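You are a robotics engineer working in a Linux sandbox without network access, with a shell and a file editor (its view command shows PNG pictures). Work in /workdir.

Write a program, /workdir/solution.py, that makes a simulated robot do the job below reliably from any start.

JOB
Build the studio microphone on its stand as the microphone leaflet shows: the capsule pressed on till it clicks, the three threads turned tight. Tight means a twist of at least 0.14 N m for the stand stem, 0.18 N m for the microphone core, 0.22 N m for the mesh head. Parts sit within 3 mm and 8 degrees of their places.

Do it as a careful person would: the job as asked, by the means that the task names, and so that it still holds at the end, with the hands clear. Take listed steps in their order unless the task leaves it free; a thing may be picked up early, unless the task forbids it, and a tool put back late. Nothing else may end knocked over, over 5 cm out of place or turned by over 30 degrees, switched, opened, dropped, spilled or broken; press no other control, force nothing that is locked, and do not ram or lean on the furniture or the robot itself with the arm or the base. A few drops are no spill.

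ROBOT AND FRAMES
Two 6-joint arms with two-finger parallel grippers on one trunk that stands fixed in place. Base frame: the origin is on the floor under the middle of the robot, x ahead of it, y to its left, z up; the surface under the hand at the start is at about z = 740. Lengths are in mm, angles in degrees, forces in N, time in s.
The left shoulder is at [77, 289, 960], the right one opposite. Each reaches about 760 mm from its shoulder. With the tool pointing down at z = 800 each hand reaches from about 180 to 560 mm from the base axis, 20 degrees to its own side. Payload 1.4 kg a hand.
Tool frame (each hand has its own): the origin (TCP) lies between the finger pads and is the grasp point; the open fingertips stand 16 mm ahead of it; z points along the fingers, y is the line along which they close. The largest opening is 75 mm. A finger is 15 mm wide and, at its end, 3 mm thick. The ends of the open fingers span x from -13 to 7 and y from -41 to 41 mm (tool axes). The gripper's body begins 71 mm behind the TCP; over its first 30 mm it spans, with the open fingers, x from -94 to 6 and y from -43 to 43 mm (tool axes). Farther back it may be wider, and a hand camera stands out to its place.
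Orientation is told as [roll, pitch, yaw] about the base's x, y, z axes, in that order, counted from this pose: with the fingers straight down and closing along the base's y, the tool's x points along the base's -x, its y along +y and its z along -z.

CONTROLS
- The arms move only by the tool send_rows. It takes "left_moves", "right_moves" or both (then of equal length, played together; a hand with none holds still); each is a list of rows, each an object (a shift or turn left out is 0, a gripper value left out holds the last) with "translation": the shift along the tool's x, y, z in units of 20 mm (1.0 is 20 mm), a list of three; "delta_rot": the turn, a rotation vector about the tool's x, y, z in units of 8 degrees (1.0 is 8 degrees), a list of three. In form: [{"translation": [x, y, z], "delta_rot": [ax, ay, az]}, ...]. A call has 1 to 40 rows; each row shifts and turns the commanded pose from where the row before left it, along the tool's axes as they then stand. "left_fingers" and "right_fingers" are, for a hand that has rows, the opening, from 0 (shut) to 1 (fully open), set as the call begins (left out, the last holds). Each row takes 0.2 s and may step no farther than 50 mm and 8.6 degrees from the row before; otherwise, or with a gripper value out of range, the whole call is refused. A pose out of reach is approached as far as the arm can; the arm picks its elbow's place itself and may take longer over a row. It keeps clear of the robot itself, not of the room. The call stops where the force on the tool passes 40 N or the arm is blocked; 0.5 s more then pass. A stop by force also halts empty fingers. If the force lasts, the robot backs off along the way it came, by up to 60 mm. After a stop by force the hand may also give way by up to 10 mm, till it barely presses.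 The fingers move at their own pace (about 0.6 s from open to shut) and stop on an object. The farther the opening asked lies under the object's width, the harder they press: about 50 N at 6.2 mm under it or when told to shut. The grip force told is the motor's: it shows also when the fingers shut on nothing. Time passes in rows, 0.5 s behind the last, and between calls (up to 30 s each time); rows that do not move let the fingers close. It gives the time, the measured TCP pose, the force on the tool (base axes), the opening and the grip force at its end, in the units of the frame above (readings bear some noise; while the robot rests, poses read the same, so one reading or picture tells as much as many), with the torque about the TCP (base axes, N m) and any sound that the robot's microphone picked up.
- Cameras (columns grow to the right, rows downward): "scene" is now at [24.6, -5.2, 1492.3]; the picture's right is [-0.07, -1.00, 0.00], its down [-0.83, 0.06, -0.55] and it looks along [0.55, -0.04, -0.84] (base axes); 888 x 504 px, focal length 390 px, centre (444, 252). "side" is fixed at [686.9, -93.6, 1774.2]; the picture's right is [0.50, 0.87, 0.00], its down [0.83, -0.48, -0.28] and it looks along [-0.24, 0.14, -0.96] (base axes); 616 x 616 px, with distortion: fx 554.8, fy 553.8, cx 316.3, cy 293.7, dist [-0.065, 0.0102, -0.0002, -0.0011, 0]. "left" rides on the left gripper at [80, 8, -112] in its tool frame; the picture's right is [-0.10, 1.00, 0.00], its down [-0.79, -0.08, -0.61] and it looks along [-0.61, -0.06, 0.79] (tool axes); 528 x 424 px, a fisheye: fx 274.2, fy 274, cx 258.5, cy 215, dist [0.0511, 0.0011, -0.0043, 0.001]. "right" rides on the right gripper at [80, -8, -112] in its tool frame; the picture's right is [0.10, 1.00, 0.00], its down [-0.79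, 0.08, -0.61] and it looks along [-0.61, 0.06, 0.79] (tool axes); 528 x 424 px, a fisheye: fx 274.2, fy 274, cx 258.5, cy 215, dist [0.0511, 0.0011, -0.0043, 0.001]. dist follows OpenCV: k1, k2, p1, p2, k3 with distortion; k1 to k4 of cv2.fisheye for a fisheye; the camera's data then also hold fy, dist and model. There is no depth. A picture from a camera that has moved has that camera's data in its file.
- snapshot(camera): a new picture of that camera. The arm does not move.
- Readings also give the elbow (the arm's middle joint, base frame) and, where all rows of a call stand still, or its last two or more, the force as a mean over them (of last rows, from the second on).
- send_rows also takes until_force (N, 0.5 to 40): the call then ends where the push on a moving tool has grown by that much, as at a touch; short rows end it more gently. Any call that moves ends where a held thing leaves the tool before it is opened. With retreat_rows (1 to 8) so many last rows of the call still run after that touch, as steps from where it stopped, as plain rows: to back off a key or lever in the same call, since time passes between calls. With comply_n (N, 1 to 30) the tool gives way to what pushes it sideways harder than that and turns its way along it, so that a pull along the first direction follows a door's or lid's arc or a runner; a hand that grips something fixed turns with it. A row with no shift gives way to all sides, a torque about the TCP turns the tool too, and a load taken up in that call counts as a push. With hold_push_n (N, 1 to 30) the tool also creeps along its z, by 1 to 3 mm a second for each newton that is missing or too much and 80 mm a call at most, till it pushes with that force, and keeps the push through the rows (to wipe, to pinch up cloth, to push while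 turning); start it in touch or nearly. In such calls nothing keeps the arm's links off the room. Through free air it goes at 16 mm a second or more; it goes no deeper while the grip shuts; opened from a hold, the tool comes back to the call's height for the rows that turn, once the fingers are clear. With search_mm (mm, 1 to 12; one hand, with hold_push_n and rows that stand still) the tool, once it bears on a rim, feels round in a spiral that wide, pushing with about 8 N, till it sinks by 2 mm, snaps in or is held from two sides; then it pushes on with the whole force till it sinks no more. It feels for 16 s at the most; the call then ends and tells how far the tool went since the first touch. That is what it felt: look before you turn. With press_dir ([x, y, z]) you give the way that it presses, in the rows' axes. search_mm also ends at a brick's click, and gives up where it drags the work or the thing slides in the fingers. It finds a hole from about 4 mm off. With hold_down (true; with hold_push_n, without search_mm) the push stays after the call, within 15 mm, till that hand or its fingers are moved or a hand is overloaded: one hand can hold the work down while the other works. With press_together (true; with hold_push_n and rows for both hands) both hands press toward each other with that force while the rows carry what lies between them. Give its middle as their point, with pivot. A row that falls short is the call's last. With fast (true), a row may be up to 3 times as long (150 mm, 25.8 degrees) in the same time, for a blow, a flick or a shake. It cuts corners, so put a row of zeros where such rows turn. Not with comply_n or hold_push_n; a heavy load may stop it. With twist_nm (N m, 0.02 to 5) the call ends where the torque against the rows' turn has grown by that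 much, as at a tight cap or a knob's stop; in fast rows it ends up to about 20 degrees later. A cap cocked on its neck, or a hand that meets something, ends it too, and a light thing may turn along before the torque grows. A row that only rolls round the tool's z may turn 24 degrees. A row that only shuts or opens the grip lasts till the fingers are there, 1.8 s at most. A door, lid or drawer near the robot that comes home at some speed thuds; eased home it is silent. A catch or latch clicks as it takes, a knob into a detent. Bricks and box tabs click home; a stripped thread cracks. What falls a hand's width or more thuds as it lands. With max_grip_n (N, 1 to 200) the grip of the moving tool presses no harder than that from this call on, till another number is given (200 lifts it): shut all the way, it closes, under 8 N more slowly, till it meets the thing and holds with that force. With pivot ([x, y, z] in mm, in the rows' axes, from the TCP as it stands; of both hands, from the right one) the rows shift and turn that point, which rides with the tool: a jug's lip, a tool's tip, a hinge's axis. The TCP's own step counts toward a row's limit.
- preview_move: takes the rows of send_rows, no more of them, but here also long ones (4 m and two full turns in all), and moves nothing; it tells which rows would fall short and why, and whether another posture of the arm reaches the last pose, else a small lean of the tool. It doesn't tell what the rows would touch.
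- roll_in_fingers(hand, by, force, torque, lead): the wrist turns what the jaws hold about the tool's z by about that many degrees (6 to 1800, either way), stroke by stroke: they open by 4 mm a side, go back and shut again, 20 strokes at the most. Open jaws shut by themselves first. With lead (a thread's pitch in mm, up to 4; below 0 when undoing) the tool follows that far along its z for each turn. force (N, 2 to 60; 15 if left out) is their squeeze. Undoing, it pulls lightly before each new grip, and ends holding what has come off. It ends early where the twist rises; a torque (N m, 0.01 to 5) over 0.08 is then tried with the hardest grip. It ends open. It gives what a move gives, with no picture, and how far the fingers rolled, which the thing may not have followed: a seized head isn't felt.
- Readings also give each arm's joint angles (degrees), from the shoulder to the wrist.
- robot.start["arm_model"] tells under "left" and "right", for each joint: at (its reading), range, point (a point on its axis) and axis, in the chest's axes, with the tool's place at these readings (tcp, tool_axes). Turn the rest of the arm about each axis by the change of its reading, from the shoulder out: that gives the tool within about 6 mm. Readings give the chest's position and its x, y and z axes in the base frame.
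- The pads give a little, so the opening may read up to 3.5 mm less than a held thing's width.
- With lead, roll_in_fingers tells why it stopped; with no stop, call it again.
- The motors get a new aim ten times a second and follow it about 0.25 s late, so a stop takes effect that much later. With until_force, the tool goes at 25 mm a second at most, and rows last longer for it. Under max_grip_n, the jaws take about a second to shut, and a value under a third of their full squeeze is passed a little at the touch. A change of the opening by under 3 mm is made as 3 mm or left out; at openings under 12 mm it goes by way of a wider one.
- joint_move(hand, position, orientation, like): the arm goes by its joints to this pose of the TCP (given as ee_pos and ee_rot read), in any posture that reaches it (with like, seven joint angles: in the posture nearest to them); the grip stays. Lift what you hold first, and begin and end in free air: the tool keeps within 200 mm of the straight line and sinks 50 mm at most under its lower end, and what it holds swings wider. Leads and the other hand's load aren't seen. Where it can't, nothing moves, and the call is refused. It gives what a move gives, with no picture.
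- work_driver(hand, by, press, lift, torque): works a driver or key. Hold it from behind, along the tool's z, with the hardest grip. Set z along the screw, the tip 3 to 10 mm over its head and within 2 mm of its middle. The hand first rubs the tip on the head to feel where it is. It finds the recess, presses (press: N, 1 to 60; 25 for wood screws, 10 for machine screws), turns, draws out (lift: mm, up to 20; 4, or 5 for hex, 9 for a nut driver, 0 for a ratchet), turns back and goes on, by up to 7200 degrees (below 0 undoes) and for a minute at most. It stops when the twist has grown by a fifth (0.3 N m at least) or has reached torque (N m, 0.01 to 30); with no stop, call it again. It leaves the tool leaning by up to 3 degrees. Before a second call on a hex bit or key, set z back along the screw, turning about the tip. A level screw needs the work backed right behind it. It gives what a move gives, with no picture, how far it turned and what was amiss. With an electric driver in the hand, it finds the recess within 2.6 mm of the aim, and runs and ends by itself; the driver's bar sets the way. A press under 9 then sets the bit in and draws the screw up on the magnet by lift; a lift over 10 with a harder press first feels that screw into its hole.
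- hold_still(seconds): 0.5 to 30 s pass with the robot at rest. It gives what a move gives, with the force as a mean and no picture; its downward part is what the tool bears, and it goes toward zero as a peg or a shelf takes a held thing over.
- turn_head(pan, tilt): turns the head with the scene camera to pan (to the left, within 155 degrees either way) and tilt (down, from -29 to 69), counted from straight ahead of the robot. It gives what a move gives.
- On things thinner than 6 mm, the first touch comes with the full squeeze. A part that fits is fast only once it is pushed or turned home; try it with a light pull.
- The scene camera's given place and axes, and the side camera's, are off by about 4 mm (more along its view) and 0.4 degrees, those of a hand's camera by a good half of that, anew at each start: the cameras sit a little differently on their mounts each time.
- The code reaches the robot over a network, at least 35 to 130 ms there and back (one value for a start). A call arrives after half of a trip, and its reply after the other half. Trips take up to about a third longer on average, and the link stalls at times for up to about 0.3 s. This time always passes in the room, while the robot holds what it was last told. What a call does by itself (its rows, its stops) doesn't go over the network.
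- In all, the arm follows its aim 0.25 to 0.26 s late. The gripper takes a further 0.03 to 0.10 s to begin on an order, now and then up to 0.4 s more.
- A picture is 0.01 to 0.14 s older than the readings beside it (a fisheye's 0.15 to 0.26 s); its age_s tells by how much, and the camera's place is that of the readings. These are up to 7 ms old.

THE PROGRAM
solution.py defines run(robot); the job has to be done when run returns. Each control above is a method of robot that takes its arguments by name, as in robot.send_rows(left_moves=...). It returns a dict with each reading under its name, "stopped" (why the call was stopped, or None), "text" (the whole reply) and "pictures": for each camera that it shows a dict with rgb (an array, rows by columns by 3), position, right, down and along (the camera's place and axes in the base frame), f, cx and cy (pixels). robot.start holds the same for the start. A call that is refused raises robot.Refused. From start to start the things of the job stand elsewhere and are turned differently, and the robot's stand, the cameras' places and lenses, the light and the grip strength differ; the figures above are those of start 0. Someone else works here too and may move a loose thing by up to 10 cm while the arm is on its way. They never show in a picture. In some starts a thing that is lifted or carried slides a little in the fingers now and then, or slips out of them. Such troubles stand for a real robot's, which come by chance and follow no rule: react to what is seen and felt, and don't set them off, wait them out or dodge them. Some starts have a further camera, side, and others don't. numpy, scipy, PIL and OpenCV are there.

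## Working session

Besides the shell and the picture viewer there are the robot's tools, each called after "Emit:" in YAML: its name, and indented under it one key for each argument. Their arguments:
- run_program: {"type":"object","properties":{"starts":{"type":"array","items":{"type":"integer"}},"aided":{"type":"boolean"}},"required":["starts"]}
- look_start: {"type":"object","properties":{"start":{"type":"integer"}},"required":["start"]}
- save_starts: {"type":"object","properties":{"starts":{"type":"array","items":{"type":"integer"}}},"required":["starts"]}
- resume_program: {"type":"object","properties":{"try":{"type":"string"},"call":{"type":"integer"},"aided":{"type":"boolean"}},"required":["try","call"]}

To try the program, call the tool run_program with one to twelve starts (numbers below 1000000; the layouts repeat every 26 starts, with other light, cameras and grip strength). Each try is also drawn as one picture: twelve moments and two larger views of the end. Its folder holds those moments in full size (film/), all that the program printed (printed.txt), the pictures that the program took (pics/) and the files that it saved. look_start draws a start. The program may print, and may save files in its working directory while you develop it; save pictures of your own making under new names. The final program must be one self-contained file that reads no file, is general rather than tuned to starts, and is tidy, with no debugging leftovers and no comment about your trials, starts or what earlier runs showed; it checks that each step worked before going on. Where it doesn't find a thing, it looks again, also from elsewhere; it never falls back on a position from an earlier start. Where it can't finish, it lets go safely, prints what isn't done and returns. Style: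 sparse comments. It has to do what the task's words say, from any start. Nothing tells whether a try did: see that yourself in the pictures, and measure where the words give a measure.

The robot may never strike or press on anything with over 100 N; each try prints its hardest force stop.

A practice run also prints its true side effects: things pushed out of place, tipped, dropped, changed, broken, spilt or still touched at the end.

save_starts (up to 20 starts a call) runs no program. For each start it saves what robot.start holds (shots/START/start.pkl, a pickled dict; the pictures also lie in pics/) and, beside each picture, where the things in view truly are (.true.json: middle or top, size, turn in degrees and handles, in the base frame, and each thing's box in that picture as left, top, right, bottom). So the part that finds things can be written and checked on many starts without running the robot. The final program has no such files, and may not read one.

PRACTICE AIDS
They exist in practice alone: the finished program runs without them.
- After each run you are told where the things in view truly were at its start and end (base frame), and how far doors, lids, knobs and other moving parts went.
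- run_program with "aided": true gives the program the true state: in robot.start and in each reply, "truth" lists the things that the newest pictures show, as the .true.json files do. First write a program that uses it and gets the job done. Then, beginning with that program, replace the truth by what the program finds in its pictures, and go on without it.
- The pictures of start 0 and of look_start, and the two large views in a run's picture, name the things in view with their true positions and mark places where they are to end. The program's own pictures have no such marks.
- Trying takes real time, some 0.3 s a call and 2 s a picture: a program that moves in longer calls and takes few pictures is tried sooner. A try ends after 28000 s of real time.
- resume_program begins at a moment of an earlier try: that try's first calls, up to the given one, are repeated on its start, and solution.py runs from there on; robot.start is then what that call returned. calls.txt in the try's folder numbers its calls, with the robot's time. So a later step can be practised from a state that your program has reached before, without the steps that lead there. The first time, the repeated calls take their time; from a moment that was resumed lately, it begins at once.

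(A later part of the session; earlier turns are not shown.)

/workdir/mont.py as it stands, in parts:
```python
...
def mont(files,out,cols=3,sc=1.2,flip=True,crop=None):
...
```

```bash
cd /workdir; cat src/40_arm.py src/50_grasp.py
```

```text
# ---------------------------------------------------------------- arms

STIFFNESS = np.radians([80, 80, 80, 10, 10, 10])
FRICTION = np.array([0.13, 0.28, 0.16, 0.16, 0.15, 0.17])
LEVERS = np.array([8.0, 8, 7, 4, 3, 2])
FINGER_RIDGE = np.array([[5.8, 3.5, 12], [5.8, 4.2, 7.5], [5.8, 5.3, 0.7], [5.8, 7.7, -12.2], [5.8, 9.5, -17.4],
                         [5.8, 13.7, -27], [5.8, 17.2, -35.8], [5.8, 21.9, -47]])
FINGER_BACK = np.array([[-3, 0.3, 15.2], [-8.1, 0.3, 13.2], [-13.5, 0.3, 7.3], [-21.7, 0.45, -1.6], [-28.7, 0.9, -11],
                        [-36.3, 1.4, -19.9]])
NO_LOAD = np.zeros((0, 3))
CAMERA_PLACE = np.array([79.5, 7.8, -111.9])
CAMERA_AXES = np.array([[-0.0976, -0.7872, -0.609], [0.9952, -0.0771, -0.0598], [0.0001, -0.6119, 0.791]])


def finger_outline(opening):
    edges = []
    for sign in (1, -1):
        for line, outward in ((FINGER_RIDGE, sign * Y), (FINGER_BACK, Z - 3 * sign * Y)):
            points, tangents = polyline((line + [0, opening / 2, 0]) * [1, sign, 1], 3)
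            edges.append((points, tangents, np.tile(unit(outward), (len(points), 1)), np.zeros(len(points), bool)))
    return joined(edges)


class Calibration:
    """How the hand and its camera truly lie for given readings, as a Kalman filter fed by pictures."""

    OFFSET, ROOT, SAG, MOUNT, LOCAL = slice(0, 6), slice(6, 9), slice(9, 13), slice(13, 19), slice(19, 25)
    SPREAD = np.r_[1, 1, 1, 1.8, 1.8, 2, 7, 7, 5, 0.05, 0.1, 0.3, 0.3, 2.2, 2.2, 2.2, 0.3, 0.3, 0.3,
                   1.0, 1.0, 1.3, 0.25, 0.25, 0.3]
    PLAY = 0.12

    def __init__(self, chain, side):
        self.chain = chain
        self.x = np.zeros(len(self.SPREAD))
        self.x[self.SAG] = 0.02, 0.1, 0.1, 0
        self.P = np.diag(self.SPREAD ** 2)
        self.slack = 0.0
        mirror = np.array([1, 1 if side == "left" else -1, 1])
        axes = mirror[:, None] * CAMERA_AXES * [mirror[1], 1, 1]
        self.nominal_mount = pose(Rotation.from_matrix(axes).as_matrix(), CAMERA_PLACE * mirror)

    def _bend(self, q, x):
        bend = x[..., self.OFFSET].copy() + 0 * q
        bend[..., 0] -= self.slack
        bend[..., 1:5] += x[..., self.SAG] * self.chain.gravity(q)
        return bend

    def tool(self, q, x=None):
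        x = self.x if x is None else x
        return nudge(shift(x[..., self.ROOT]) @ self.chain.tool(q + self._bend(q, x)), x[..., self.LOCAL])

    def joints(self, T):
        """The readings at which the tool truly has the poses T."""
        true = self.chain.joints(shift(-self.x[self.ROOT]) @ nudge(T, -self.x[self.LOCAL]))
        return true - self._bend(np.nan_to_num(true) - self.x[self.OFFSET], self.x)

    def mount(self, x=None):
        return nudge(self.nominal_mount, (self.x if x is None else x)[..., self.MOUNT])

    def moved(self, change):
        self.slack = np.clip(self.slack + change[0], -self.PLAY, self.PLAY)
        keep = np.ones(len(self.x))
        keep[self.LOCAL] = np.exp(-norm(change) / 40 - 0.02)
        self.x *= keep
        self.P = self.P * np.outer(keep, keep) + np.diag((1 - keep ** 2) * self.SPREAD ** 2)

    def _learn(self, view, camera, locate, least, loose=()):
        view.T = camera(self.x)
        J = step_between(view.T, camera(self.x + 0.01 * np.eye(len(self.x)))).T / 0.01
        before = np.diag(np.r_[np.zeros(6), loose] ** 2)
        before[:6, :6] = J @ self.P @ J.T
        step, after, matched, is_loose = locate(before)
        good = matched.sum() >= least and step @ np.linalg.solve(before, step) < 40
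        if good:
            gain = self.P @ J.T @ np.linalg.inv(before[:6, :6])
            self.x = self.x + gain @ step[:6]
            self.P = self.P - gain @ (before - after)[:6, :6] @ gain.T
        view.T = camera(self.x)
        return (step[6:], np.sqrt(np.trace(after[6:, 6:])), (matched & is_loose).sum()) if good else None

    def learn_mount(self, view, opening):
        return self._learn(view, self.mount, lambda spread: view.locate(
            lambda: finger_outline(opening), -view.bright, -np.inf, spread), 45)

    def learn_place(self, view, q, board, base, doubt):
        """Learns from the board's edges. Gives the base's shift, the doubt left and its edges matched, or None."""
        return self._learn(view, lambda x: self.tool(q, x) @ self.mount(x),
                           lambda spread: locate_on_board(view, board, base, spread), 30, [doubt, doubt])


class Arm:
    """One arm with its hand. Poses handed in and out are true ones; the calibration stands between."""

    def __init__(self, robot, side):
        self.robot, self.side = robot, side
        self.chain = Chain(robot.start, side)
        self.model = Calibration(self.chain, side)
        self.q, self.drag, self.load = None, np.zeros(6), NO_LOAD
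        self.read(robot.start)
        self.command = self.q.copy()

    def read(self, reply):
        side = self.side
        R = Rotation.from_euler("xyz", reply[side + "_ee_rot"], degrees=True).as_matrix() @ TOOL_DOWN
        q = self.chain.joints(pose(R, reply[side + "_ee_pos"]))
        if self.q is not None:
            self.model.moved(q - self.q)
        self.q, self.reply = q, reply
        self.opening = reply[side + "_gripper_width"]
        self.force = np.array(reply[side + "_wrist_force"])
        self.torque = np.array(reply[side + "_moment"])

    @property
    def pose(self):
        return self.model.tool(self.q)

    def run(self, commands, opening=None, **options):
        """Plays joint commands, one a row. False where the robot cut them short."""
        commands = np.array(commands)
        if np.isnan(commands).any():
            raise Trouble("a pose is out of reach")
        if opening is not None:
            options[self.side + "_fingers"] = float(np.clip(opening / 75, 0, 1))
        for first in range(0, len(commands), 40):
            chunk = np.vstack([self.command, commands[first:first + 40]])
            poses = self.chain.tool(chunk)
            steps = inverse(poses[:-1]) @ poses[1:]
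            rows = [{"translation": (D[:3, 3] / 20).tolist(), "delta_rot": (turn_vector(D[:3, :3]) / 8).tolist()}
                    for D in steps]
            self.read(self.robot.send_rows(**{self.side + "_moves": rows}, **options))
            self.command = chunk[-1]
            for change in np.diff(chunk, axis=0):
                self.drag = np.clip(self.drag + change, -FRICTION, FRICTION)
            if self.reply["stopped"] or any(key.startswith(self.side + " hand out of reach") for key in self.reply):
                self.command = self.q.copy()
                return False
        return True

    def go_by_joints(self, position):
        """Goes to a place in free air, tool down; the robot's command is then known exactly."""
        self.read(self.robot.joint_move(hand=self.side, position=position, orientation=[0, 0, 0]))
        self.command = self.chain.joints(pose(TOOL_DOWN, position))

    def follow(self, waypoints, speed=1.0, **options):
        """Moves through joint waypoints, easing in and out and lingering at corners."""
        q = np.vstack([self.command, waypoints])
        if np.isnan(q).any():
            raise Trouble("a pose is out of reach")
        q = np.vstack([np.linspace(a, b, int(np.abs(b - a).max()) + 2) for a, b in zip(q, q[1:])])
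        poses = self.chain.tool(q)
        steps = step_between(poses[:-1], poses[1:])
        cost = np.max([norm(steps[:, :3]) / 38, norm(steps[:, 3:]) / 7.5, np.abs(np.diff(q, axis=0)).max(1) / 9], 0)
        if len(q) > 3:
            ways = unit(np.diff(q, axis=0) * LEVERS)
            cost[1:-1] += (cost[1:-1] < 1e-9) * (1 - dot(ways[:-2], ways[2:])) * speed * (norm(q[-1] - q[0]) > 5)
        time = np.r_[0, np.cumsum(cost / speed + 1e-9)]
        n = int(np.ceil(time[-1] + min(2, 2 * time[-1])))
        pace = np.minimum(1, np.minimum(np.arange(1, n + 1), np.arange(n, 0, -1)) / 2.9)
        at = np.cumsum(pace) / pace.sum() * time[-1]
        rows = np.array([np.interp(at, time, joint) for joint in q.T]).T
        return self.run(np.vstack([rows, rows[-1], rows[-1]]), **options)

    def line(self, target, speed=1.0, **options):
        return self.follow(self.model.joints(straight(self.pose, target)), speed, **options)

    def advance(self, change, speed=0.5):
        """Moves the joints by these angles from where they are, past their friction."""
        return self.follow([self.command + change + np.sign(change) * FRICTION - (change != 0) * self.drag], speed)

    def settle(self, target, within=0.6, rounds=5, tip=np.eye(4)):
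        """Trims the command till the readings show the tip at its target; the wrist takes the finest steps."""
        for _ in range(rounds):
            miss = step_between(self.pose @ tip, target @ tip)
            if norm(miss[:2]) < within and abs(miss[2]) < 0.5 + within and norm(miss[3:]) < 1:
                break
            change = self.model.joints(target) - self.q
            J = step_between(self.pose @ tip, self.model.tool(self.q + 0.01 * np.eye(6)[3:]) @ tip).T / 0.01
            weights = np.array([1, 1, 0.3, 0.3, 0.3, 0.3])
            fine = np.linalg.lstsq(J * weights[:, None], miss * weights, rcond=None)[0]
            left = miss - J @ fine
            if norm(left[:2]) < within / 2 and abs(left[2]) < 0.4 + within and norm(left[3:]) < 0.9:
                change = np.r_[0, 0, 0, fine]
            self.advance(np.where(np.abs(change) * LEVERS > within / 4, change, 0))

    def lean(self, q, force, torque=(0, 0, 0)):
        """The lead of the command with which the tool exerts this force (N) and torque (N m)."""
        return self.chain.jacobian(q).T @ np.r_[np.degrees(force) / 1000, torque] / STIFFNESS

    def effort(self):
        """The likeliest force and torque that the tool exerts, from how far the joints trail their command."""
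        A = self.chain.jacobian(self.q).T * np.r_[np.degrees([1e-3] * 3), 1, 1, 1]
        usual, noise = np.diag([3, 3, 5, 0.12, 0.12, 0.6]) ** 2, np.diag(0.2 * STIFFNESS) ** 2
        trail = self.command - self.q - self.drag
        return usual @ A.T @ np.linalg.solve(A @ usual @ A.T + noise, STIFFNESS * trail)

    def fingers(self, opening, **options):
        rows = 1 + int(abs(opening - self.opening) / 15)
        return self.run([self.command] * rows, opening, **options)

    def grip(self, force):
        return self.run([self.command] * 6, 0, max_grip_n=force)

    def snapshot(self):
        view = View(self.robot.snapshot(camera=self.side)["pictures"][self.side])
        view.T = self.pose @ self.model.mount()
        return view

    def gap(self, q, solids, opening=None, load=None):
        """Clearance of the forearm, the hand and its load at the joint angles q (n, 6)."""
        balls = np.vstack([hand_balls(self.opening if opening is None else opening),
                           np.pad(self.load if load is None else load, [(0, 0), (0, 1)])])
        shoulder, elbow, fourth, centre, _ = self.chain.links(q)
        T, motor = self.model.tool(q), self.chain.motor(q)
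        links = np.stack([fourth, (2 * fourth + elbow) / 3, (centre + 2 * motor) / 3, motor], 1)
        upper = shoulder[:, None] + np.linspace(-0.2, 1, 7)[:, None] * (elbow - shoulder)[:, None]
        own = norm(upper - carry(T, [CAMERA_PLACE * [1, 0, 1]])).min(1) - 88
        return np.min([clearance(carry(T, balls[:, :3]), balls[:, 3], solids),
                       clearance(links, np.array([55.0, 55, 44, 44]), solids), np.where(own < 0, own, np.inf)], 0)

    def solids(self):
        """The arm as it stands, for the other one to keep clear of."""
        shoulder, elbow, fourth, centre, _ = self.chain.links(self.q)
        T, half = self.pose, self.opening / 2
        return [rod(shoulder, elbow, 15, 45), rod(elbow, fourth, 20, 45), rod(fourth, centre, 10, 45),
                rod(centre, self.chain.motor(self.q), 5, 45),
                box(T, [-94, -48, -200], [8, 48, -56], 10), box(T, [8, -20, -140], [105, 20, -95], 10),
                box(T, [-65, -half - 22, -56], [7, half + 22, -20], 10),
                box(T, [-32, -half - 8, -20], [7, half + 8, 16], 10)]

    def _raised(self, q):
        """Postures that lift the hand from q, drawing it back or tipping it up where the arm is too short."""
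        T, found = self.model.tool(q), []
        back, tip = grid(np.arange(0, 161, 20.0), np.arange(0, 41, 5.0))
        order = np.argsort(back + 3 * tip)
        steps = np.c_[-np.outer(back, heading(q[0])), -np.outer(tip, heading(q[0] + 90))][order]
        for up, drawn in ((25, 0), (50, 0), (90, 0), (150, 20), (220, 60), (40, 50), (120, 130), (260, 160)):
            options = self.model.joints(nudge(T, steps + np.r_[up * Z - drawn * heading(q[0]), 0, 0, 0]))
            found += list(options[self.chain.room(options) > 2][:1])
        return found

    def route(self, goal, solids):
        """Joint waypoints that lead to goal clear of the solids: the shortest way through a few drawn postures."""
        ends = np.array([self.q, goal])
        tight = self.gap(ends, solids)

        def free(q, margin):
            away = norm((q[:, None] - ends) * LEVERS)
            return self.gap(q, solids) > np.minimum(margin, (tight - 0.7 + away / 6).min(1))

        draw = np.random.default_rng(0)
        seeds = np.array(self._raised(self.q) + self._raised(goal) + list(ends))
        share = draw.random((500, 1))
        drawn = share * draw.choice(seeds, 500) + (1 - share) * draw.choice(seeds, 500)
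        drawn += draw.normal(size=(500, 6)) * [4, 12, 10, 14, 10, 10] - [0, 8, 0, 8, 0, 0]
        drawn = drawn[self.chain.room(drawn) > 3]
        for margin in (28, 15, 5):
            nodes = np.vstack([ends, seeds[:-2][free(seeds[:-2], margin)], drawn[free(drawn, margin + 8)][:70]])
            lengths, sound = norm((nodes[:, None] - nodes) * LEVERS) + 30, set()
            for _ in range(250):
                before = dijkstra(lengths, indices=1, return_predecessors=True)[1]
                if before[0] < 0:
                    break
                path = [0]
                while path[-1] != 1:
                    path.append(before[path[-1]])
                for a, b in set(zip(path, path[1:])) - sound:
                    if free(np.linspace(nodes[a], nodes[b], int(lengths[a, b] / 5)), margin).all():
                        sound.add((a, b))
                    else:
                        lengths[a, b] = lengths[b, a] = np.inf
                if sound.issuperset(zip(path, path[1:])):
                    return nodes[path[1:]]
        raise Trouble("the %s hand has no free way" % self.side)

    def way_out(self, T, height, solids, opening=None):
        """Joint waypoints, from T on, that raise the hand within the plane of its pads as far as it can go."""
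        closing, best = T[:3, 1], np.zeros((0, 6))
        up, home = (unit(way - dot(way, closing) * closing) for way in (Z, unit((self.chain.root - T[:3, 3]) * [1, 1, 0])))
        back = unit(-T[:3, 2] + dot(T[:3, 2], up) * up)
        share = np.linspace(0, 1, int(height / 3) + 2)[:, None]
        for tip, aside in itertools.product((0, 8, -8, 18, -18), (0 * up, 0.3 * home, 0.5 * back, 0.7 * home, 1.2 * back)):
            q = self.model.joints(nudge(T, share * np.r_[height * (up + aside), tip * closing]))
            q = q[np.minimum.accumulate(self.chain.room(q)) > 0.5]
            gaps = self.gap(q, solids, opening)
            q = q[np.minimum.accumulate(gaps) > np.minimum(gaps[:1], 6) - 1]
            best = q if len(q) > len(best) else best
            if len(best) == len(share):
                break
        if not len(best):
            raise Trouble("a pose is out of reach")
        return best

    def travel(self, goal, solids, speed=1.0, **options):
        if not self.follow(self.route(goal, solids), speed, **options):
            raise Trouble("the %s hand was stopped on its way" % self.side)

    def vantage(self, point, distance, solids, screens, shun=None, rise=52):
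        """Joint angles for a look at point past the screens, and its cost; across the sight from shun, if given."""
        side, up, low, far = grid(np.arange(0, 360, 15.0), np.arange(5, 81, 10.0), np.array([-10.0, 2, 14, 26]),
                                  np.array([1, 1.25, 1.6, 2.1]))
        sight = aim(side, 90 - up)[..., 2]
        R = aim(side, 90 - up + low - 37.7)
        q = self.model.joints(pose(R, point - (distance * far)[:, None] * sight - R @ self.model.mount()[:3, 3]))
        cost = norm(q - self.q) / 150 + np.abs(up - rise) / 25 + np.abs(low - 12) / 25 + 2.5 * np.log(far)
        cost += np.maximum(0, 1 - self.chain.room(q) / 15)
        if shun is not None:
            cost += 4 * np.cos(np.radians(side - bearing(point - shun))) ** 2
        keep = np.flatnonzero(self.chain.room(q) > 4)
        keep = keep[self.gap(q[keep], solids) > 18]
        if not len(keep):
            return None, np.inf
        rays = point - (np.linspace(0.12, 1, 36) * distance * far[keep, None])[..., None] * sight[keep, None]
        free = clearance(rays, np.zeros(36), [screen._replace(pad=0) for screen in screens])
        cost = cost[keep] + np.clip(14 - free, 0, 20) / 3
        return q[keep[cost.argmin()]], cost.min()


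# ---------------------------------------------------------------- choosing grips

# H is the part's pose in the tool's frame, lean its tilt there, cost what the grip's weakness costs.
Grip = namedtuple("Grip", "H lean width cost")
Move = namedtuple("Move", "arm grip spin target")
MARGIN = 6.5
REGRIP_COST = 1.5


def grips_of(part):
    """Grips across the part's walls; the part leans in the plane of the pads."""
    grips = []
    for band, lean in itertools.product(part.bands, np.arange(-130, 131, 10.0)):
        R = about(Y, 180 + lean)
        inward, up = -R[:, 0], R[:, 2]
        wall = np.arange(band.low + 0.5, band.high)
        corner = np.array([PAD_FRONT if lean >= 0 else -8, 0, 16])
        hand, fingers = hand_balls(2 * band.radius + 2 * MARGIN), hand_balls(2 * band.radius + 2.5)
        found = []
        for low, offset in itertools.product(np.arange(band.low - 14, band.high, 2.0), np.arange(-12, 13, 2.0)):
            H = pose(R @ about(Z, band.spin), corner + offset * inward - low * up)
            line = H[:3, 3] + wall[:, None] * up + np.outer([-2, 0, 2], inward)[:, None]
            touch = ((line[..., 0] > -9) & (line[..., 0] < 6.5) & (line[..., 2] > -12) & (line[..., 2] < 15.5)).sum(1).min()
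            lever = abs(low + 8 - part.height / 2) * min(part.radius, 22) / 2000
            found.append((low, offset, H, 3 * max(0, 1 - touch / 18) ** 2 + lever if touch >= 4 else np.inf))
        for _, group in itertools.groupby(found, lambda grip: (grip[0] + 4) // max(2, min(part.height // 7, 12))):
            _, _, H, cost = min(group, key=lambda grip: grip[3] + 0.02 * abs(grip[1]))
            if (np.isfinite(cost) and clearance(hand[None, :, :3], hand[:, 3], part.solids(H))[0] > 2
                    and clearance(fingers[None, :, :3], fingers[:, 3], part.solids(H))[0] > 1):
                grips.append(Grip(H, lean, 2 * band.radius, cost))
    return grips


def squared(H, grip):
    """The pose H in the tool's frame, once the pads have closed on the part as in grip."""
    lean = np.degrees(np.arctan2(-H[0, 2], -H[2, 2]))
    return grip._replace(H=pose(about(Y, lean - grip.lean) @ grip.H[:3, :3], H[:3, 3] * [1, 0, 1]), lean=lean)


def tool_for(T, spin, H):
    return T @ pose(about(Z, spin)) @ inverse(H)


def tool_like(part, T, H, old):
    """The tool pose that has the part at T in the grip H and closes most nearly as old does."""
    spin = bearing(old[:3, 1] @ T[:3, :3]) - bearing(Y @ H[:3, :3])
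    return tool_for(T, spin if len(part.spins) > 2 else 180 * round(spin / 180), H)


def lifted(T, height):
    """Tool poses raised within the plane of the pads."""
    closing = T[..., :3, 1]
    return shift(np.asarray(height)[..., None] * unit(Z - closing[..., 2:] * closing)) @ T


def posture_cost(arm, T, solids, floors, opening, rise):
    """How awkward it is to have the tool at the poses T (n, 4, 4) and to rise from there."""
    cost = np.full(len(T), np.inf)
    balls = hand_balls(opening)
    at = np.flatnonzero((T[:, 2, :3] @ balls[:, :3].T - balls[:, 3]).min(1) + T[:, 2, 3] > TABLE_Z)
    at = at[arm.chain.room(arm.chain.joints(T[at])) > -5]
    q = arm.model.joints(T[at])
    room = np.minimum(arm.chain.room(q), arm.chain.room(arm.model.joints(lifted(T[at], rise))))
    at, q, room = at[room > 2], q[room > 2], room[room > 2]
    low = clearance(carry(T[at], balls[:, :3]), balls[:, 3], floors)
    at, q, room, low = (values[low > 0.6] for values in (at, q, room, low))
    gap = arm.gap(q, solids, opening, NO_LOAD)
    cost[at] = np.where(gap > 0.5, 2 * np.maximum(0, 1 - room / 15) ** 2 + 2 * np.maximum(0, 1 - gap / 12) ** 2
                        + 0.7 * np.maximum(0, 1 - low / 4) + 2 * T[at, 2, 1] ** 2
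                        + (q[:, 4] / 110) ** 2 + (q[:, 5] / 200) ** 2, np.inf)
    return cost


def reach_costs(arm, part, poses, grips, solids, board, rise=30):
    """The cost for each pose of the part, each grip and each spin about the part's axis."""
    costs = np.empty((len(poses), len(grips), len(part.spins)))
    widths = np.array([grip.width for grip in grips])
    for width in np.unique(widths):
        H = np.array([grip.H for grip in grips if grip.width == width])
        T = poses[:, None, None] @ tool_for(pose(), part.spins, H[:, None])
        costs[:, widths == width] = posture_cost(arm, T.reshape(-1, 4, 4), solids, floors(board), width + 2 * MARGIN,
                                                 rise).reshape(T.shape[:3])
    return costs


def strokes(costs, limit=3.5):
    """For each spin, through how many degrees the hand can turn clockwise from there."""
    free, left = costs < limit, np.zeros(costs.shape)
    for _ in range(costs.shape[-1]):
        left = np.where(free & np.roll(free, 1, -1), np.roll(left, 1, -1) + 360 / costs.shape[-1], 0)
    return left


def resting_places(part, board, solids, arms):
    """Poses, upright and lying, at free spots of the board within easy reach."""
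    size = part.size
    x, y = grid(*[np.arange(size + 8 - half, half - size - 7, 10.0) for half in BOARD_HALF])
    spots = carry(board, np.c_[x, y, 0 * x + 12])
    free = clearance(spots[:, None], np.zeros(1), solids, size + 45) - size
    cost = np.min([np.abs(norm(spots[:, :2] - arm.chain.root[:2]) - 330) for arm in arms], 0) / 4 - free
    cost[free < 12] = np.inf
    poses = []
    while np.isfinite(cost.min()) and len(poses) < 8:
        spot = spots[cost.argmin()]
        cost[norm(spots - spot) < 75] = np.inf
        axes = np.vstack([Z, heading(np.arange(0, 360, 45.0))]) if part.height > 15 else Z[None]
        poses.append(part.rest(part.around(spot, axes), board))
    return np.vstack(poses) if poses else np.zeros((0, 4, 4))


def plan_move(part, grips, arms, finish, board, solids, shunned=()):
    """The next move of the part: straight to its place (target None), or to a resting place for a better grip.

    finish gives, for each arm and grip, the cost of putting the part in its place.
    """
    weak = np.array([grip.cost for grip in grips])
    start = np.array([reach_costs(arm, part, part.pose[None], grips, solids, board)[0] for arm in arms])
    spins = part.spins[start.argmin(-1)]
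    tried = [[sum(move.arm is arm and abs(move.grip.lean - grip.lean) < 15 for move in shunned) for grip in grips]
             for arm in arms]
    start = start.min(-1) + weak + tried
    total, targets = (start + finish)[None], [None]
    if total.min() > 2 * REGRIP_COST:
        places = resting_places(part, board, solids, arms)
        there = np.stack([reach_costs(arm, part, places, grips, solids, board).min(-1) for arm in arms], 1)
        left = (there + weak + finish).min((1, 2)) + REGRIP_COST
        for _ in range(2):
            onward = np.minimum(finish, (there + left[:, None, None]).min(0, initial=np.inf))
            left = (there + weak + onward).min((1, 2)) + REGRIP_COST
        total, targets = np.vstack([total, start + there + left[:, None, None]]), targets + list(places)
    if not np.isfinite(total.min()):
        raise Trouble("no grip on the %s leads to its place" % part.name)
    target, arm, grip = np.unravel_index(total.argmin(), total.shape)
    return Move(arms[arm], grips[grip], spins[arm, grip], targets[target]), total.min()
```

```bash
cd /workdir; cat src/60_bench.py; echo ------; cat xs.py; echo -----; cat dev.py; echo ----; cat build.py
```

```text
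# ---------------------------------------------------------------- the bench

PARK = {"left": [280, 450, 1000], "right": [280, -450, 1000]}


class Bench:
    """The two arms and what is known of the things before them."""

    def __init__(self, robot):
        self.robot = robot
        self.arms = [Arm(robot, side) for side in PARK]
        self.base, *self.parts = make_parts()
        self.board, self.shield = None, None
        self.base_doubt = 1.5

    def other(self, arm):
        return self.arms[arm is self.arms[0]]

    def solids(self, *without):
        """Everything on the table but the given parts."""
        found = furniture(self.board) + [box(self.base.pose, [-65, -14, 0], [-39, 14, 28], 0)]
        found += [box(self.shield, [-3, -8, 0], [3, 8, 130], 3), Solid(self.shield @ pose(about(Y, 90), [0, 0, 163]), (38, 5), 4)]
        for part in [self.base] + self.parts:
            if part.pose is not None and part not in without:
                found += part.solids(0)
        return found

    def obstacles(self, arm, *without):
        return floors(self.board) + self.solids(*without) + self.other(arm).solids()

    def look(self, arm):
        """A picture from the hand, which also trims the arm's calibration and the base's place."""
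        view = arm.snapshot()
        if arm.opening > 20 and not len(arm.load):
            arm.model.learn_mount(view, arm.opening)
        view.T = arm.pose @ arm.model.mount()
        for piece in hand_pieces(arm.opening):
            view.shade(view.covered, carry(arm.pose, piece), 2)
        found = arm.model.learn_place(view, arm.q, self.board, self.base.pose[:3, 3], self.base_doubt)
        view.placed = found is not None
        if view.placed and found[2] > 15:
            self.base.pose = shift([*found[0], 0]) @ self.base.pose
            self.base_doubt = max(0.5, found[1])
        return view

    def park(self, arm):
        goal = arm.chain.joints(pose(TOOL_DOWN, PARK[arm.side]))
        if np.abs(arm.q - goal).max() > 3:
            arm.travel(goal, self.obstacles(arm))
            arm.go_by_joints(PARK[arm.side])

    def hover(self, arm, T, height, opening=None):
        """Travels to where the way in to the tool pose T begins."""
        solids = self.obstacles(arm)
        if opening is not None and abs(opening - arm.opening) > 3:
            arm.fingers(opening)
        arm.travel(arm.way_out(T, height, solids)[-1], solids)

    def rise(self, arm, height=45):
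        arm.follow(arm.way_out(arm.pose, height, self.obstacles(arm)), 0.5)

    def descend(self, arm, T, height=45):
        """Goes the way in to the tool pose T, with a halt to trim the aim."""
        way = arm.way_out(T, height, self.obstacles(arm))[::-1]
        if len(way) > 5:
            arm.follow(way[:-3], 0.6)
            arm.settle(arm.model.tool(way[-4]), 1.0, 2)
        arm.follow(way[-3:] + arm.command - arm.q, 0.4)
        arm.settle(T, 0.8, 3)

    def close_on(self, arm, part, T, width):
        """Goes in to the tool pose T and grips the part. Gives the part's pose in the tool's frame."""
        self.descend(arm, T)
        H = inverse(arm.pose) @ part.pose
        arm.grip(part.squeeze)
        if not -4.5 < arm.opening - width < 2.5:
            raise Trouble("the grip on the %s failed" % part.name)
        return axis_pose(H[:3, 3] * [1, 0, 1], H[:3, 2] * [1, 0, 1])
------
from dev import *
LOG=[]
_run=Arm.run
def run_(self,commands,opening=None,**o):
    c0,q0=self.command.copy(),self.q.copy(); ok=_run(self,commands,opening,**o)
    LOG.append((self.side,c0,np.array(commands),q0,self.q.copy(),len(self.load),getattr(self,'touch',False)))
    x=[(k,v) for k,v in self.reply.items() if 'sound' in k or 'hear' in k or (k=='stopped' and v) or 'reach' in k]
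    if x: print('   !!',x)
    return ok
Arm.run=run_
_gbj=Arm.go_by_joints
def gbj(self,p):
    l=self.command-self.q
    if np.abs(l).max()>.7: print('   LEAD at park',self.side,l)
    _gbj(self,p)
Arm.go_by_joints=gbj
def calib(b):
    for a in b.arms:
        for y,d in((np.sign(a.chain.root[1])*170,400),(0,300)):
            a.travel(a.vantage(b.board[:3,3]+[0,y,0],d,b.obstacles(a),b.solids(b.base))[0],b.obstacles(a)); b.look(a)
        b.park(a)
def fetch(b,p,goal,entry,stroke=False):
    def cost(a,grips):
        c=reach_costs(a,goal[None],grips,b.solids(p),floors(b.board),entry+6)[0]
        return c+(1.5*np.maximum(0,1-strokes(c)/120) if stroke else 0)
    def finish(grips):
        return np.array([cost(a,grips).min(-1) for a in b.arms])+np.array([3*(not 0<=lean_of(g.H)<65) for g in grips])
    while 1:
        m,H=tpick(b,p,finish); a=m.arm; g=Grip(H,m.grip.width,0)
        if m.target is None: return a,g,tool_for(goal,SPINS[cost(a,[g])[0].argmin()],H)
        T=tool_for(m.target,SPINS[reach_costs(a,m.target[None],[g],b.solids(p),floors(b.board))[0,0].argmin()],H)
        b.hover(a,T,40); b.look(a); b.descend(a,lifted(T,-.5),40)
        a.fingers(g.width+12); a.load=np.zeros((0,4)); p.pose=m.target; b.rise(a,45)
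def helper(b,a,point):
    o=b.other(a); q,c=o.vantage(point,170,b.obstacles(o),b.solids(b.base,*[p for p in b.parts if p.fitted])+a.solids(),a.pose[:3,3]+rotate(a.pose,CAMERA_PLACE),25)
    o.travel(q,b.obstacles(o),opening=70); b.look(o); return o
def show(b,a,p,H,tag,pic=False):
    P=a.pose@H; s='%s bottom %s tilt %s Mz %.2f w %.1f'%(tag,P[:3,3]-b.base.pose[:3,3],np.degrees(P[:2,2]),a.effort()[5],a.opening)
    if pic:
        b.robot.snapshot(camera=b.other(a).side); t=b.robot.tr[NAMES[p.name]]; s+=' TRUE %s y%s t%s'%(np.array(t['centre'])-b.base.pose[:3,3]-[0,0,p.height/2],t['yaw'],t['tilt'])
    print(s)
def push(a,T,F,speed=.3):
    q=a.model.joints(T); a.follow([q+a.lean(q,[0,0,-F])],speed)
def arrive(b,a,p,g,T,entry):
    b.hover(a,lifted(T,entry+5),20); b.look(a); a.line(lifted(T,entry+5),.5); a.settle(lifted(T,entry+5),1,2)
    helper(b,a,(T@g.H)[:3,3]+[0,0,entry]); b.look(a); a.settle(lifted(T,entry+4),.5,4); show(b,a,p,g.H,'hover',True)
def lower(b,a,p,g,T,entry,end):
    a.touch=True
    for h in list(np.arange(entry-4,end,-8))+[end]:
        a.line(lifted(T,h),.3); show(b,a,p,g.H,'  h%d'%h)
    z=(a.pose@g.H)[2,3]-(T@g.H)[2,3]
    push(a,lifted(T,z-1),4); show(b,a,p,g.H,'  4N',True)
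def letgo(b,a,p,g,goal):
    a.follow([a.q],.3); a.fingers(g.width+12); a.touch=False; a.load=np.zeros((0,4)); p.pose=goal; p.fitted=True; b.rise(a,50); show(b,a,p,g.H,'released',True)
def screw(b,a,p,g,goal,F,n=14,target=.35):
    H=g.H; P=goal@shift([0,0,4]); now=bearing((a.pose@H)[:3,0]); total=0
    c=reach_costs(a,P[None],[g],b.solids(p)+b.other(a).solids(),floors(b.board),0)[0,0]; L=strokes(c); k=L.argmax(); end=SPINS[k]-L[k]; print('stroke',L[k])
    for i in range(n):
        a.grip(F); a.touch=True; span=(now-end+20)%360-20; z=(a.pose@H)[2,3]-goal[2,3]
        Q=a.model.joints(tool_for(goal@shift([0,0,z-.5]),now-np.linspace(0,span,30),H))
        a.follow([q+a.lean(q,[0,0,-3]) for q in Q],.8); total+=span; show(b,a,p,H,'  turned %d'%total,True); M=-a.effort()[5]
        a.follow([Q[-1]]); a.fingers(g.width+12); a.touch=False
        if M>target: break
        a.follow(a.model.joints(tool_for(P,end+np.arange(0,L[k]+1,5),H))); now=SPINS[k]; a.settle(tool_for(P,now,H),1,1)
    a.load=np.zeros((0,4)); p.pose=goal; p.fitted=True; b.rise(a,50)
def savelog(): pickle.dump(LOG,open('moves.pkl','wb'))

def best_stroke(b,p,P):
    gs=[g for g in grips_of(p) if -5<lean_of(g.H)<55 and g.cost<1.5]
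    C=np.array([reach_costs(a,P[None],gs,b.solids(p),floors(b.board),0)[0] for a in b.arms]); L=strokes(C)
    cost=300/(L+1)+np.array([g.cost+abs(lean_of(g.H)-10)/25 for g in gs])[:,None]
    i,j,k=np.unravel_index(cost.argmin(),cost.shape)
    print('  stroke',b.arms[i].side,'lean %.0f'%lean_of(gs[j].H),gs[j].H[:3,3],gs[j].width,L[i,j,k])
    return b.arms[i],gs[j],SPINS[k]-np.arange(5,L[i,j,k]-4,5)
def screw2(b,p,goal,F,n,stop=.38):
    P=goal@shift([0,0,2]); p.pose=P; a,g,sp=best_stroke(b,p,P); b.park(b.other(a)); T=tool_for(P,sp,g.H); total=0
    mid=T[len(T)//2]; b.hover(a,mid,60,opening=g.width+12); b.look(a); b.descend(a,mid,60); a.follow(a.model.joints(T[:len(T)//2][::-1]))
    for i in range(n):
        a.settle(T[0],1,1); a.grip(F); Q=a.model.joints(T); k=0; M=0; Ms=[]
        while k<len(Q)-1 and M<stop:
            j=min(len(Q)-1,k+(3 if M<.2 else 1))
            if not a.run([q+a.lean(q,[0,0,-3]) for q in Q[k+1:j+1]]): raise Trouble('stopped')
            M=-a.effort(np.clip((Q[j]-Q[j-1])/.3,-1,1))[5]; total+=5*(j-k); k=j; Ms.append(round(M*100))
        b.robot.snapshot(camera=a.side); t=b.robot.tr[NAMES[p.name]]
        print('  turned',total,'w',a.opening,Ms,'z',t['centre'][2]-752-p.height/2,'yaw',t['yaw'],'base',b.robot.tr[NAMES['stand base']]['yaw'],'told',a.torque,'off',(a.pose@g.H)[:3,3]-P[:3,3])
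        a.run([a.q]*3,g.width+12)
        if i==n-1 or M>stop: break
        a.follow(Q[:k][::-1])
    p.pose=goal; p.fitted=True; b.rise(a,60)
def slide(b,k,seat,entry,F=4,**extra):
    p=b.parts[k]; goal=b.base.pose@shift([0,0,seat]); a,g,T=fetch(b,p,goal,entry); arrive(b,a,p,g,T,entry); lower(b,a,p,g,T,entry,2)
    return p,goal,a,g,T
-----
import sys,pickle,time
sys.path.insert(0,'/workdir')
from mic import *
np.set_printoptions(precision=1,suppress=True,linewidth=200)
def truth(r):
    t=r.get('truth') or []
    if isinstance(t,dict): t=t['things']
    return {x['name']:x for x in t}
NAMES={'stand base':'microphone stand base','stand stem':'stand stem','rubber damper':'rubber damper','microphone core':'microphone core','sleeve':'microphone sleeve','trim ring':'trim ring','capsule':'microphone capsule','mesh head':'mesh head','pop shield':'pop shield'}
def truth_pose(part,t,sign=1,board=None):
    ax=about(Z,t['yaw']+90*sign)@about(Y,t['tilt'])@Z
    if board is not None and 5<t['tilt']<55:
        d=np.array(t['centre'][:2])-board[:2,3]; k=(BOARD_HALF-np.abs(d)).argmin()
        ax=np.sin(np.radians(t['tilt']))*np.eye(3)[k]*np.sign(d[k])+np.cos(np.radians(t['tilt']))*Z
    return part.around(np.array(t['centre'],float),ax)
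def terr(part,T,t,off=0):
    """middle error, axis error (sign of heading unknown for lying parts)"""
    d=part.middle(T)-np.array(t['centre'])-off; a=T[:3,2]
    if t['tilt']<55: e=abs(angle_between(a*(np.sign(a[2]) if part.either_way else 1),Z)-t['tilt'])
    else:
        C=[about(Z,t['yaw']+90*s)@about(Y,t['tilt'])@Z for s in(1,-1)]
        e=min(angle_between(a*sg,c) for c in C for sg in((1,-1) if part.either_way else (1,)))
    return d,e
----
import glob,sys
s=''.join(open(f).read() for f in sorted(glob.glob('/workdir/src/*.py')))
open('/workdir/mic.py','w').write(s)
if len(sys.argv)>1: open('/workdir/solution.py','w').write(s)
```

```bash
cd /workdir; cat mont.py; cat data.py; ls runs | tr '\n' ' '; cat t38.py; cat t34.py
```

```text
import cv2,numpy as np,glob,sys,os
def mont(files,out,cols=3,sc=1.2,flip=True,crop=None):
    ims=[]
    for f in files:
        im=cv2.imread(f)
        if flip and ('left' in f or 'right' in f): im=im[::-1,::-1]
        if crop: im=im[crop[1]:crop[3],crop[0]:crop[2]]
        im=cv2.resize(im,None,fx=sc,fy=sc,interpolation=cv2.INTER_CUBIC)
        cv2.putText(im,os.path.basename(f)[:-4],(4,14),0,.5,(0,255,255),1); ims.append(im)
    h=max(i.shape[0] for i in ims); w=max(i.shape[1] for i in ims)
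    ims=[np.pad(i,((0,h-i.shape[0]),(0,w-i.shape[1]),(0,0))) for i in ims]
    while len(ims)%cols: ims.append(np.zeros_like(ims[0]))
    cv2.imwrite(out,np.vstack([np.hstack(ims[i:i+cols]) for i in range(0,len(ims),cols)]))
def zoom(items,out,cols=3,size=600,gain=1.0):
    ims=[]
    for f,(x,y,w) in items:
        im=cv2.imread(f)
        if 'left' in f or 'right' in f: im=im[::-1,::-1]
        im=cv2.getRectSubPix(np.ascontiguousarray(im),(w,w),(x,y))
        im=cv2.resize(im,(size,size),interpolation=cv2.INTER_CUBIC)
        im=(255*(im/255.)**(1/gain)).astype(np.uint8)
        cv2.putText(im,os.path.basename(f)[:-4],(4,14),0,.5,(0,255,255),1); ims.append(im)
    while len(ims)%cols: ims.append(np.zeros_like(ims[0]))
    cv2.imwrite(out,np.vstack([np.hstack(ims[i:i+cols]) for i in range(0,len(ims),cols)]))
from dev import *
import glob
def load():
    out=[]
    for f in sorted(glob.glob('/workdir/runs/01[23]_start*/log.pkl')):
        d=pickle.load(open(f,'rb')); d['s']=int(f.split('start')[1].split('/')[0]); out.append(d)
    return out
def view(l):
    v=View(l['pic']); v.T=l['T'].copy(); return v
def crop(v,c,mm,size=300,draw=None):
    """virtual pinhole looking at c, up = world z"""
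    z=unit(c-v.eye); x=unit(np.cross(z,Z)); y=np.cross(z,x)
    g=(np.arange(size)-size/2+.5)*mm/size
    P=c+g[None,:,None]*x+g[:,None,None]*y
    uv=v.pixels(P).astype(np.float32)
    im=cv2.remap(v.rgb,uv,None,cv2.INTER_CUBIC).clip(0,255)
    im=(255*(im/255)**.8)[...,::-1].astype(np.uint8).copy()
    def px(p):
        d=p-v.eye; p=v.eye+d*(norm(c-v.eye)/dot(d,z))[...,None]
        return np.stack([dot(p-c,x),dot(p-c,y)],-1)*size/mm+size/2-.5
    return im,px
def sheet(ims,out,cols):
    ims=list(ims)
    while len(ims)%cols: ims.append(np.zeros_like(ims[0]))
    cv2.imwrite(out,np.vstack([np.hstack(ims[i:i+cols]) for i in range(0,len(ims),cols)]))
003_start0 004_start0 005_start2 006_start2 007_start1 007_start12 007_start21 008_start11 008_start2 008_start3 008_start4 008_start6 008_start7 008_start8 008_start9 009_start6 010_start8 011_start8 012_start0 012_start3 013_start1 013_start11 013_start13 013_start14 013_start18 013_start2 013_start20 013_start21 013_start25 013_start4 013_start41 013_start5 014_start3 014_start6 015_start6 016_start6 017_start6 018_start6 019_start6 020_start6 021_start6 022_start6 023_start6 024_start6 025_start6 026_start6 027_start6 028_start6 029_start6 030_start6 031_start6 032_start6 from t36 import *
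def seq(i):
    d=D[i]; V=views_of(d); L=Layout(d['board']); out=[]; t0=time.time(); W=[l.get('what','head') for l in d['log']]; stats=[]
    def rep(tag,j,ps,lim):
        for p in ps:
            g=G.get((i,j,p.name))
            if g is None: continue
            if p.pose is None: out.append('%d %s %s LOST'%(d['s'],tag,p.name)); continue
            e=perr(p,p.pose,g)
            if e[0]>lim[0] or e[1]>lim[1]: out.append('%d %s %s %.0fmm %.0fdeg'%(d['s'],tag,p.name,*e))
    L.survey(V[0]); rep('head',0,L.parts[1:-1],(10,35)); t1=time.time()
    for j,w in enumerate(W):
        if w=='survey': L.note(V[j])
    for p in L.loose():
        if p.pose is None: L.seek(p,[]); rep('seek',0,[p],(6,20))
    t2=time.time(); n=0
    for p in L.loose():
        L.views=[V[0]]
        for j,w in enumerate(W):
            if w!=p.name or p.pose is None: continue
            L.last=None; ok=L.confirm(p,V[j]); n+=1
            if not ok: out.append('%d/%d %s REFUTED %s'%(d['s'],j,p.name,L.last and fmt(L.last[0][1:])))
            else: rep('/%d'%j,j,[p],(2.5,6)); stats.append((p.name,L.last[0].edges,L.last[0].colour,L.last[0].score))
    return out+['   %.1f %.1f %.1f'%(t1-t0,t2-t1,(time.time()-t2)/n)],stats
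if __name__=='__main__':
    I=[i for i,d in enumerate(D) if len(sys.argv)<2 or str(d['s']) in sys.argv]; S=[]
    with mp.Pool(2) as P:
        for o,s in P.imap(seq,I): print('\n'.join(o),flush=True); S+=s
    np.set_printoptions(precision=2)
    for n in NAMES:
        A=np.array([s[1:] for s in S if s[0]==n])
        if len(A): print(n,A.min(0),np.median(A,0))
# precise poses from truth, all views
from t30 import *
import mic
def views_of(d):
    V=[]; white={}
    for l in d['log']:
        if l['cam']=='scene': v=View(l['pic']); find_board(v)
        else:
            v=view(l)
            for piece in hand_pieces(l['opening']): v.shade(v.covered,carry(l['tool'],piece),2)
        w=board_colour(v,d['board']); w=white[l['cam']]=white.get(l['cam']) if w is None else w; v.white=w
        v.odds=np.zeros(v.green.shape+(len(LOOKS),),np.float32); V.append(v)
    return V
def gt(i):
    d=D[i]; V=views_of(d); parts=make_parts(); board=d['board']; S=statics(board,parts); out={}
    for p in parts[1:-1]:
        cs=[tuple(l['truth'][NAMES[p.name]]['centre']) for l in d['log']]
        for c in set(cs):
            J=[j for j in range(len(cs)) if cs[j]==c]; t=d['log'][J[0]]['truth'][NAMES[p.name]]; cc=np.array(c)+d['off']
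            K=sorted([j for j in J if V[j].inside(V[j].pixels(cc[None]),12)[0] and dot(unit(cc-V[j].eye),V[j].T[:3,2])>.3],key=lambda j:norm(cc-V[j].eye))[:5]
            if not K: continue
            t=dict(t,centre=cc)
            C=[truth_pose(p,t,1,board)] if t['tilt']<55 else [p.around(cc,about(Z,a)@about(Y,t['tilt'])@Z) for a in range(0,360,12)]
            vs=[V[j] for j in K]
            if len(C)>1: C=sorted(C,key=lambda T:-judge(vs[:3],p,T,S).score)[:5]
            f=max([fit_resting(vs,p,T,board,S,1.5,6,64) for T in C],key=lambda f:f.score); f=fit_resting(vs,p,f.pose,board,S,.7)
            e=p.middle(f.pose)-cc; tl=angle_between(f.pose[:3,2],Z)
            if norm(e)>2 or abs(tl-t['tilt'])>4 or f.edges<.6: print(d['s'],p.name,len(K),e,'tilt %.0f/%d'%(tl,t['tilt']),'edges %.2f'%f.edges)
            for j in J: out[i,j,p.name]=f.pose
    return out
if __name__=='__main__':
    G={}
    with mp.Pool(2) as P:
        for o in P.map(gt,range(len(D)),1): G.update(o)
    pickle.dump(G,open('gt.pkl','wb'))
```

View /workdir/start0/pics/000_scene.png

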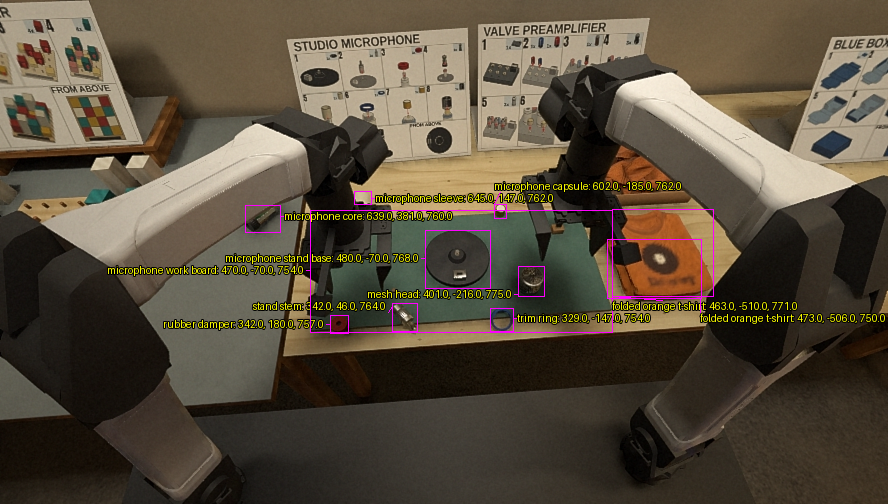

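```bash
cd /workdir; for r in 020 024 026 028 029 030 031 032; do echo == $r; ls runs/${r}_start6; ls runs/${r}_start6/pics | wc -l; done; sed -n 1,80p runs/031_start6/printed.txt | cut -c1-200
```

```text
== 020
calls.txt
film
film.png
on.pkl
pics
printed.txt
solution.py
8
== 024
calls.txt
core.pkl
core_on.pkl
damper.pkl
film
film.png
moves.pkl
pics
printed.txt
solution.py
38
== 026
calls.txt
core.pkl
core_on.pkl
film
film.png
moves.pkl
pics
printed.txt
solution.py
22
== 028
calls.txt
core.pkl
film
film.png
moves.pkl
pics
printed.txt
sleeve.pkl
solution.py
42
== 029
calls.txt
film
film.png
moves.pkl
pics
printed.txt
ring.pkl
solution.py
6
== 030
calls.txt
cap_on.pkl
capsule.pkl
film
film.png
moves.pkl
pics
printed.txt
ring.pkl
solution.py
38
== 031
calls.txt
film
film.png
head.pkl
head_on.pkl
moves.pkl
pics
printed.txt
solution.py
30
== 032
calls.txt
film
film.png
pics
printed.txt
solution.py
views.pkl
14
  locate mesh head [549.0, 7.0, 775.0] axis [0.0, 0.0, 1.0]
  plan mesh head right lean 30 [14.   0.  28.1] w 45.0 cost 0.0 None
  locate mesh head [549.0, 7.0, 775.0] axis [0.0, 0.0, 1.0]
  gripped 43.2 25.8 miss [ 1.1  0.6  2.4 -0.  -0.2  0.2]
hover bottom [  0.6   1.4 183.7] tilt [-0.1 -0.1] Mz 0.03 w 43.2 TRUE [  0.7   2.1 185. ] y-84.0 t0
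  h24 bottom [ -0.4   0.4 175.6] tilt [0.2 0.1] Mz -0.02 w 43.2
  h16 bottom [ -0.5   0.4 166.8] tilt [0.3 0.2] Mz -0.03 w 43.2
  h8 bottom [ -0.3   0.5 158.4] tilt [0.3 0.2] Mz -0.02 w 43.2
  h2 bottom [ -0.7  -0.7 152.4] tilt [0.2 0.4] Mz -0.02 w 43.2
  4N bottom [ -1.   -1.  151.8] tilt [0.3 0.5] Mz -0.02 w 43.2 TRUE [ -0.3   0.1 154. ] y-84.0 t0
released bottom [ -0.2  -1.3 204.5] tilt [0.2 0.2] Mz -0.01 w 57.2 TRUE [ -0.3   0.1 154. ] y-84.0 t0
CHECKPOINT head_on call 654
  stroke left lean 10 [ 9.4  0.  29.8] 45.0 230.0
  turned 220 w 43.2 [5, 8, 5, 3, 1, 6, 1, 1, 5, 7, 8, 3, 4, 8, 3] z 153.0 yaw 57.0 base -90.0 told [-0.3 -0.2  0.1] off [-0.2  0.1  1.2]
  turned 440 w 43.2 [2, 4, 2, 8, 3, 2, 1, 6, 10, 6, 4, 1, 1, -3, 5] z 152.0 yaw -162.0 base -90.0 told [-0.   0.   0.1] off [-0.7  0.1  1. ]
  turned 660 w 44.0 [1, 4, -2, 3, 6, 8, 1, 2, 6, 2, 5, 0, 4, 1, 3] z 151.0 yaw -21.0 base -91.0 told [-0.2 -0.2  0.1] off [-0.9 -0.   1.4]
  turned 880 w 43.6 [3, 1, 3, 2, 2, 3, -1, 1, 3, 2, 5, 0, 1, -3, 1] z 150.0 yaw 118.0 base -91.0 told [-0.   0.   0.1] off [0.  1.2 0.5]
  turned 1100 w 43.2 [-6, -2, -3, 1, -3, -2, 0, -4, -3, -3, 1, 1, 8, 29, 35, 38] z 149.0 yaw -96.0 base -91.0 told [0.  0.1 0.5] off [-0.5  0.5 -0.5]
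  turned 1115 w 43.2 [40] z 149.0 yaw -98.0 base -91.0 told [0.2 0.1 0.6] off [ 0.3  2.2 -1.5]
CHECKPOINT head call 775
```

```bash
cd /workdir; ls runs/028_start6/pics | grep png | tr '\n' ' '; echo; ls runs/030_start6/pics | grep png | tr '\n' ' '; echo;  ls runs/031_start6/pics | grep png | tr '\n' ' '; echo; ls runs/024_start6/pics | grep png | tr '\n' ' '; python3 -c "
from mont import *
import glob
f=sorted(glob.glob('runs/030_start6/pics/*.png'))[:19]
mont(f[3:15],'pics/m.png',cols=4,sc=.9)"
```

```text
397_left.png 423_left.png 444_left.png 465_left.png 485_left.png 502_left.png 508_left.png 511_left.png 522_left.png 527_right.png 528_left.png 533_right.png 545_right.png 549_right.png 556_right.png 559_right.png 569_right.png 574_left.png 575_right.png 580_left.png 586_left.png 
602_left.png 612_left.png 614_left.png 619_left.png 621_left.png 627_right.png 632_left.png 643_left.png 648_right.png 649_left.png 655_right.png 659_right.png 662_right.png 664_right.png 666_right.png 668_right.png 670_right.png 672_right.png 676_right.png 
686_left.png 691_right.png 703_right.png 707_left.png 708_right.png 713_left.png 719_left.png 723_left.png 728_left.png 754_left.png 774_left.png 795_left.png 815_left.png 837_left.png 843_left.png 
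281_left.png 285_left.png 296_left.png 300_right.png 301_left.png 307_right.png 313_right.png 317_right.png 322_left.png 325_left.png 335_left.png 347_right.png 350_right.png 362_right.png 367_left.png 368_right.png 373_left.png 378_left.png 381_left.png 
```

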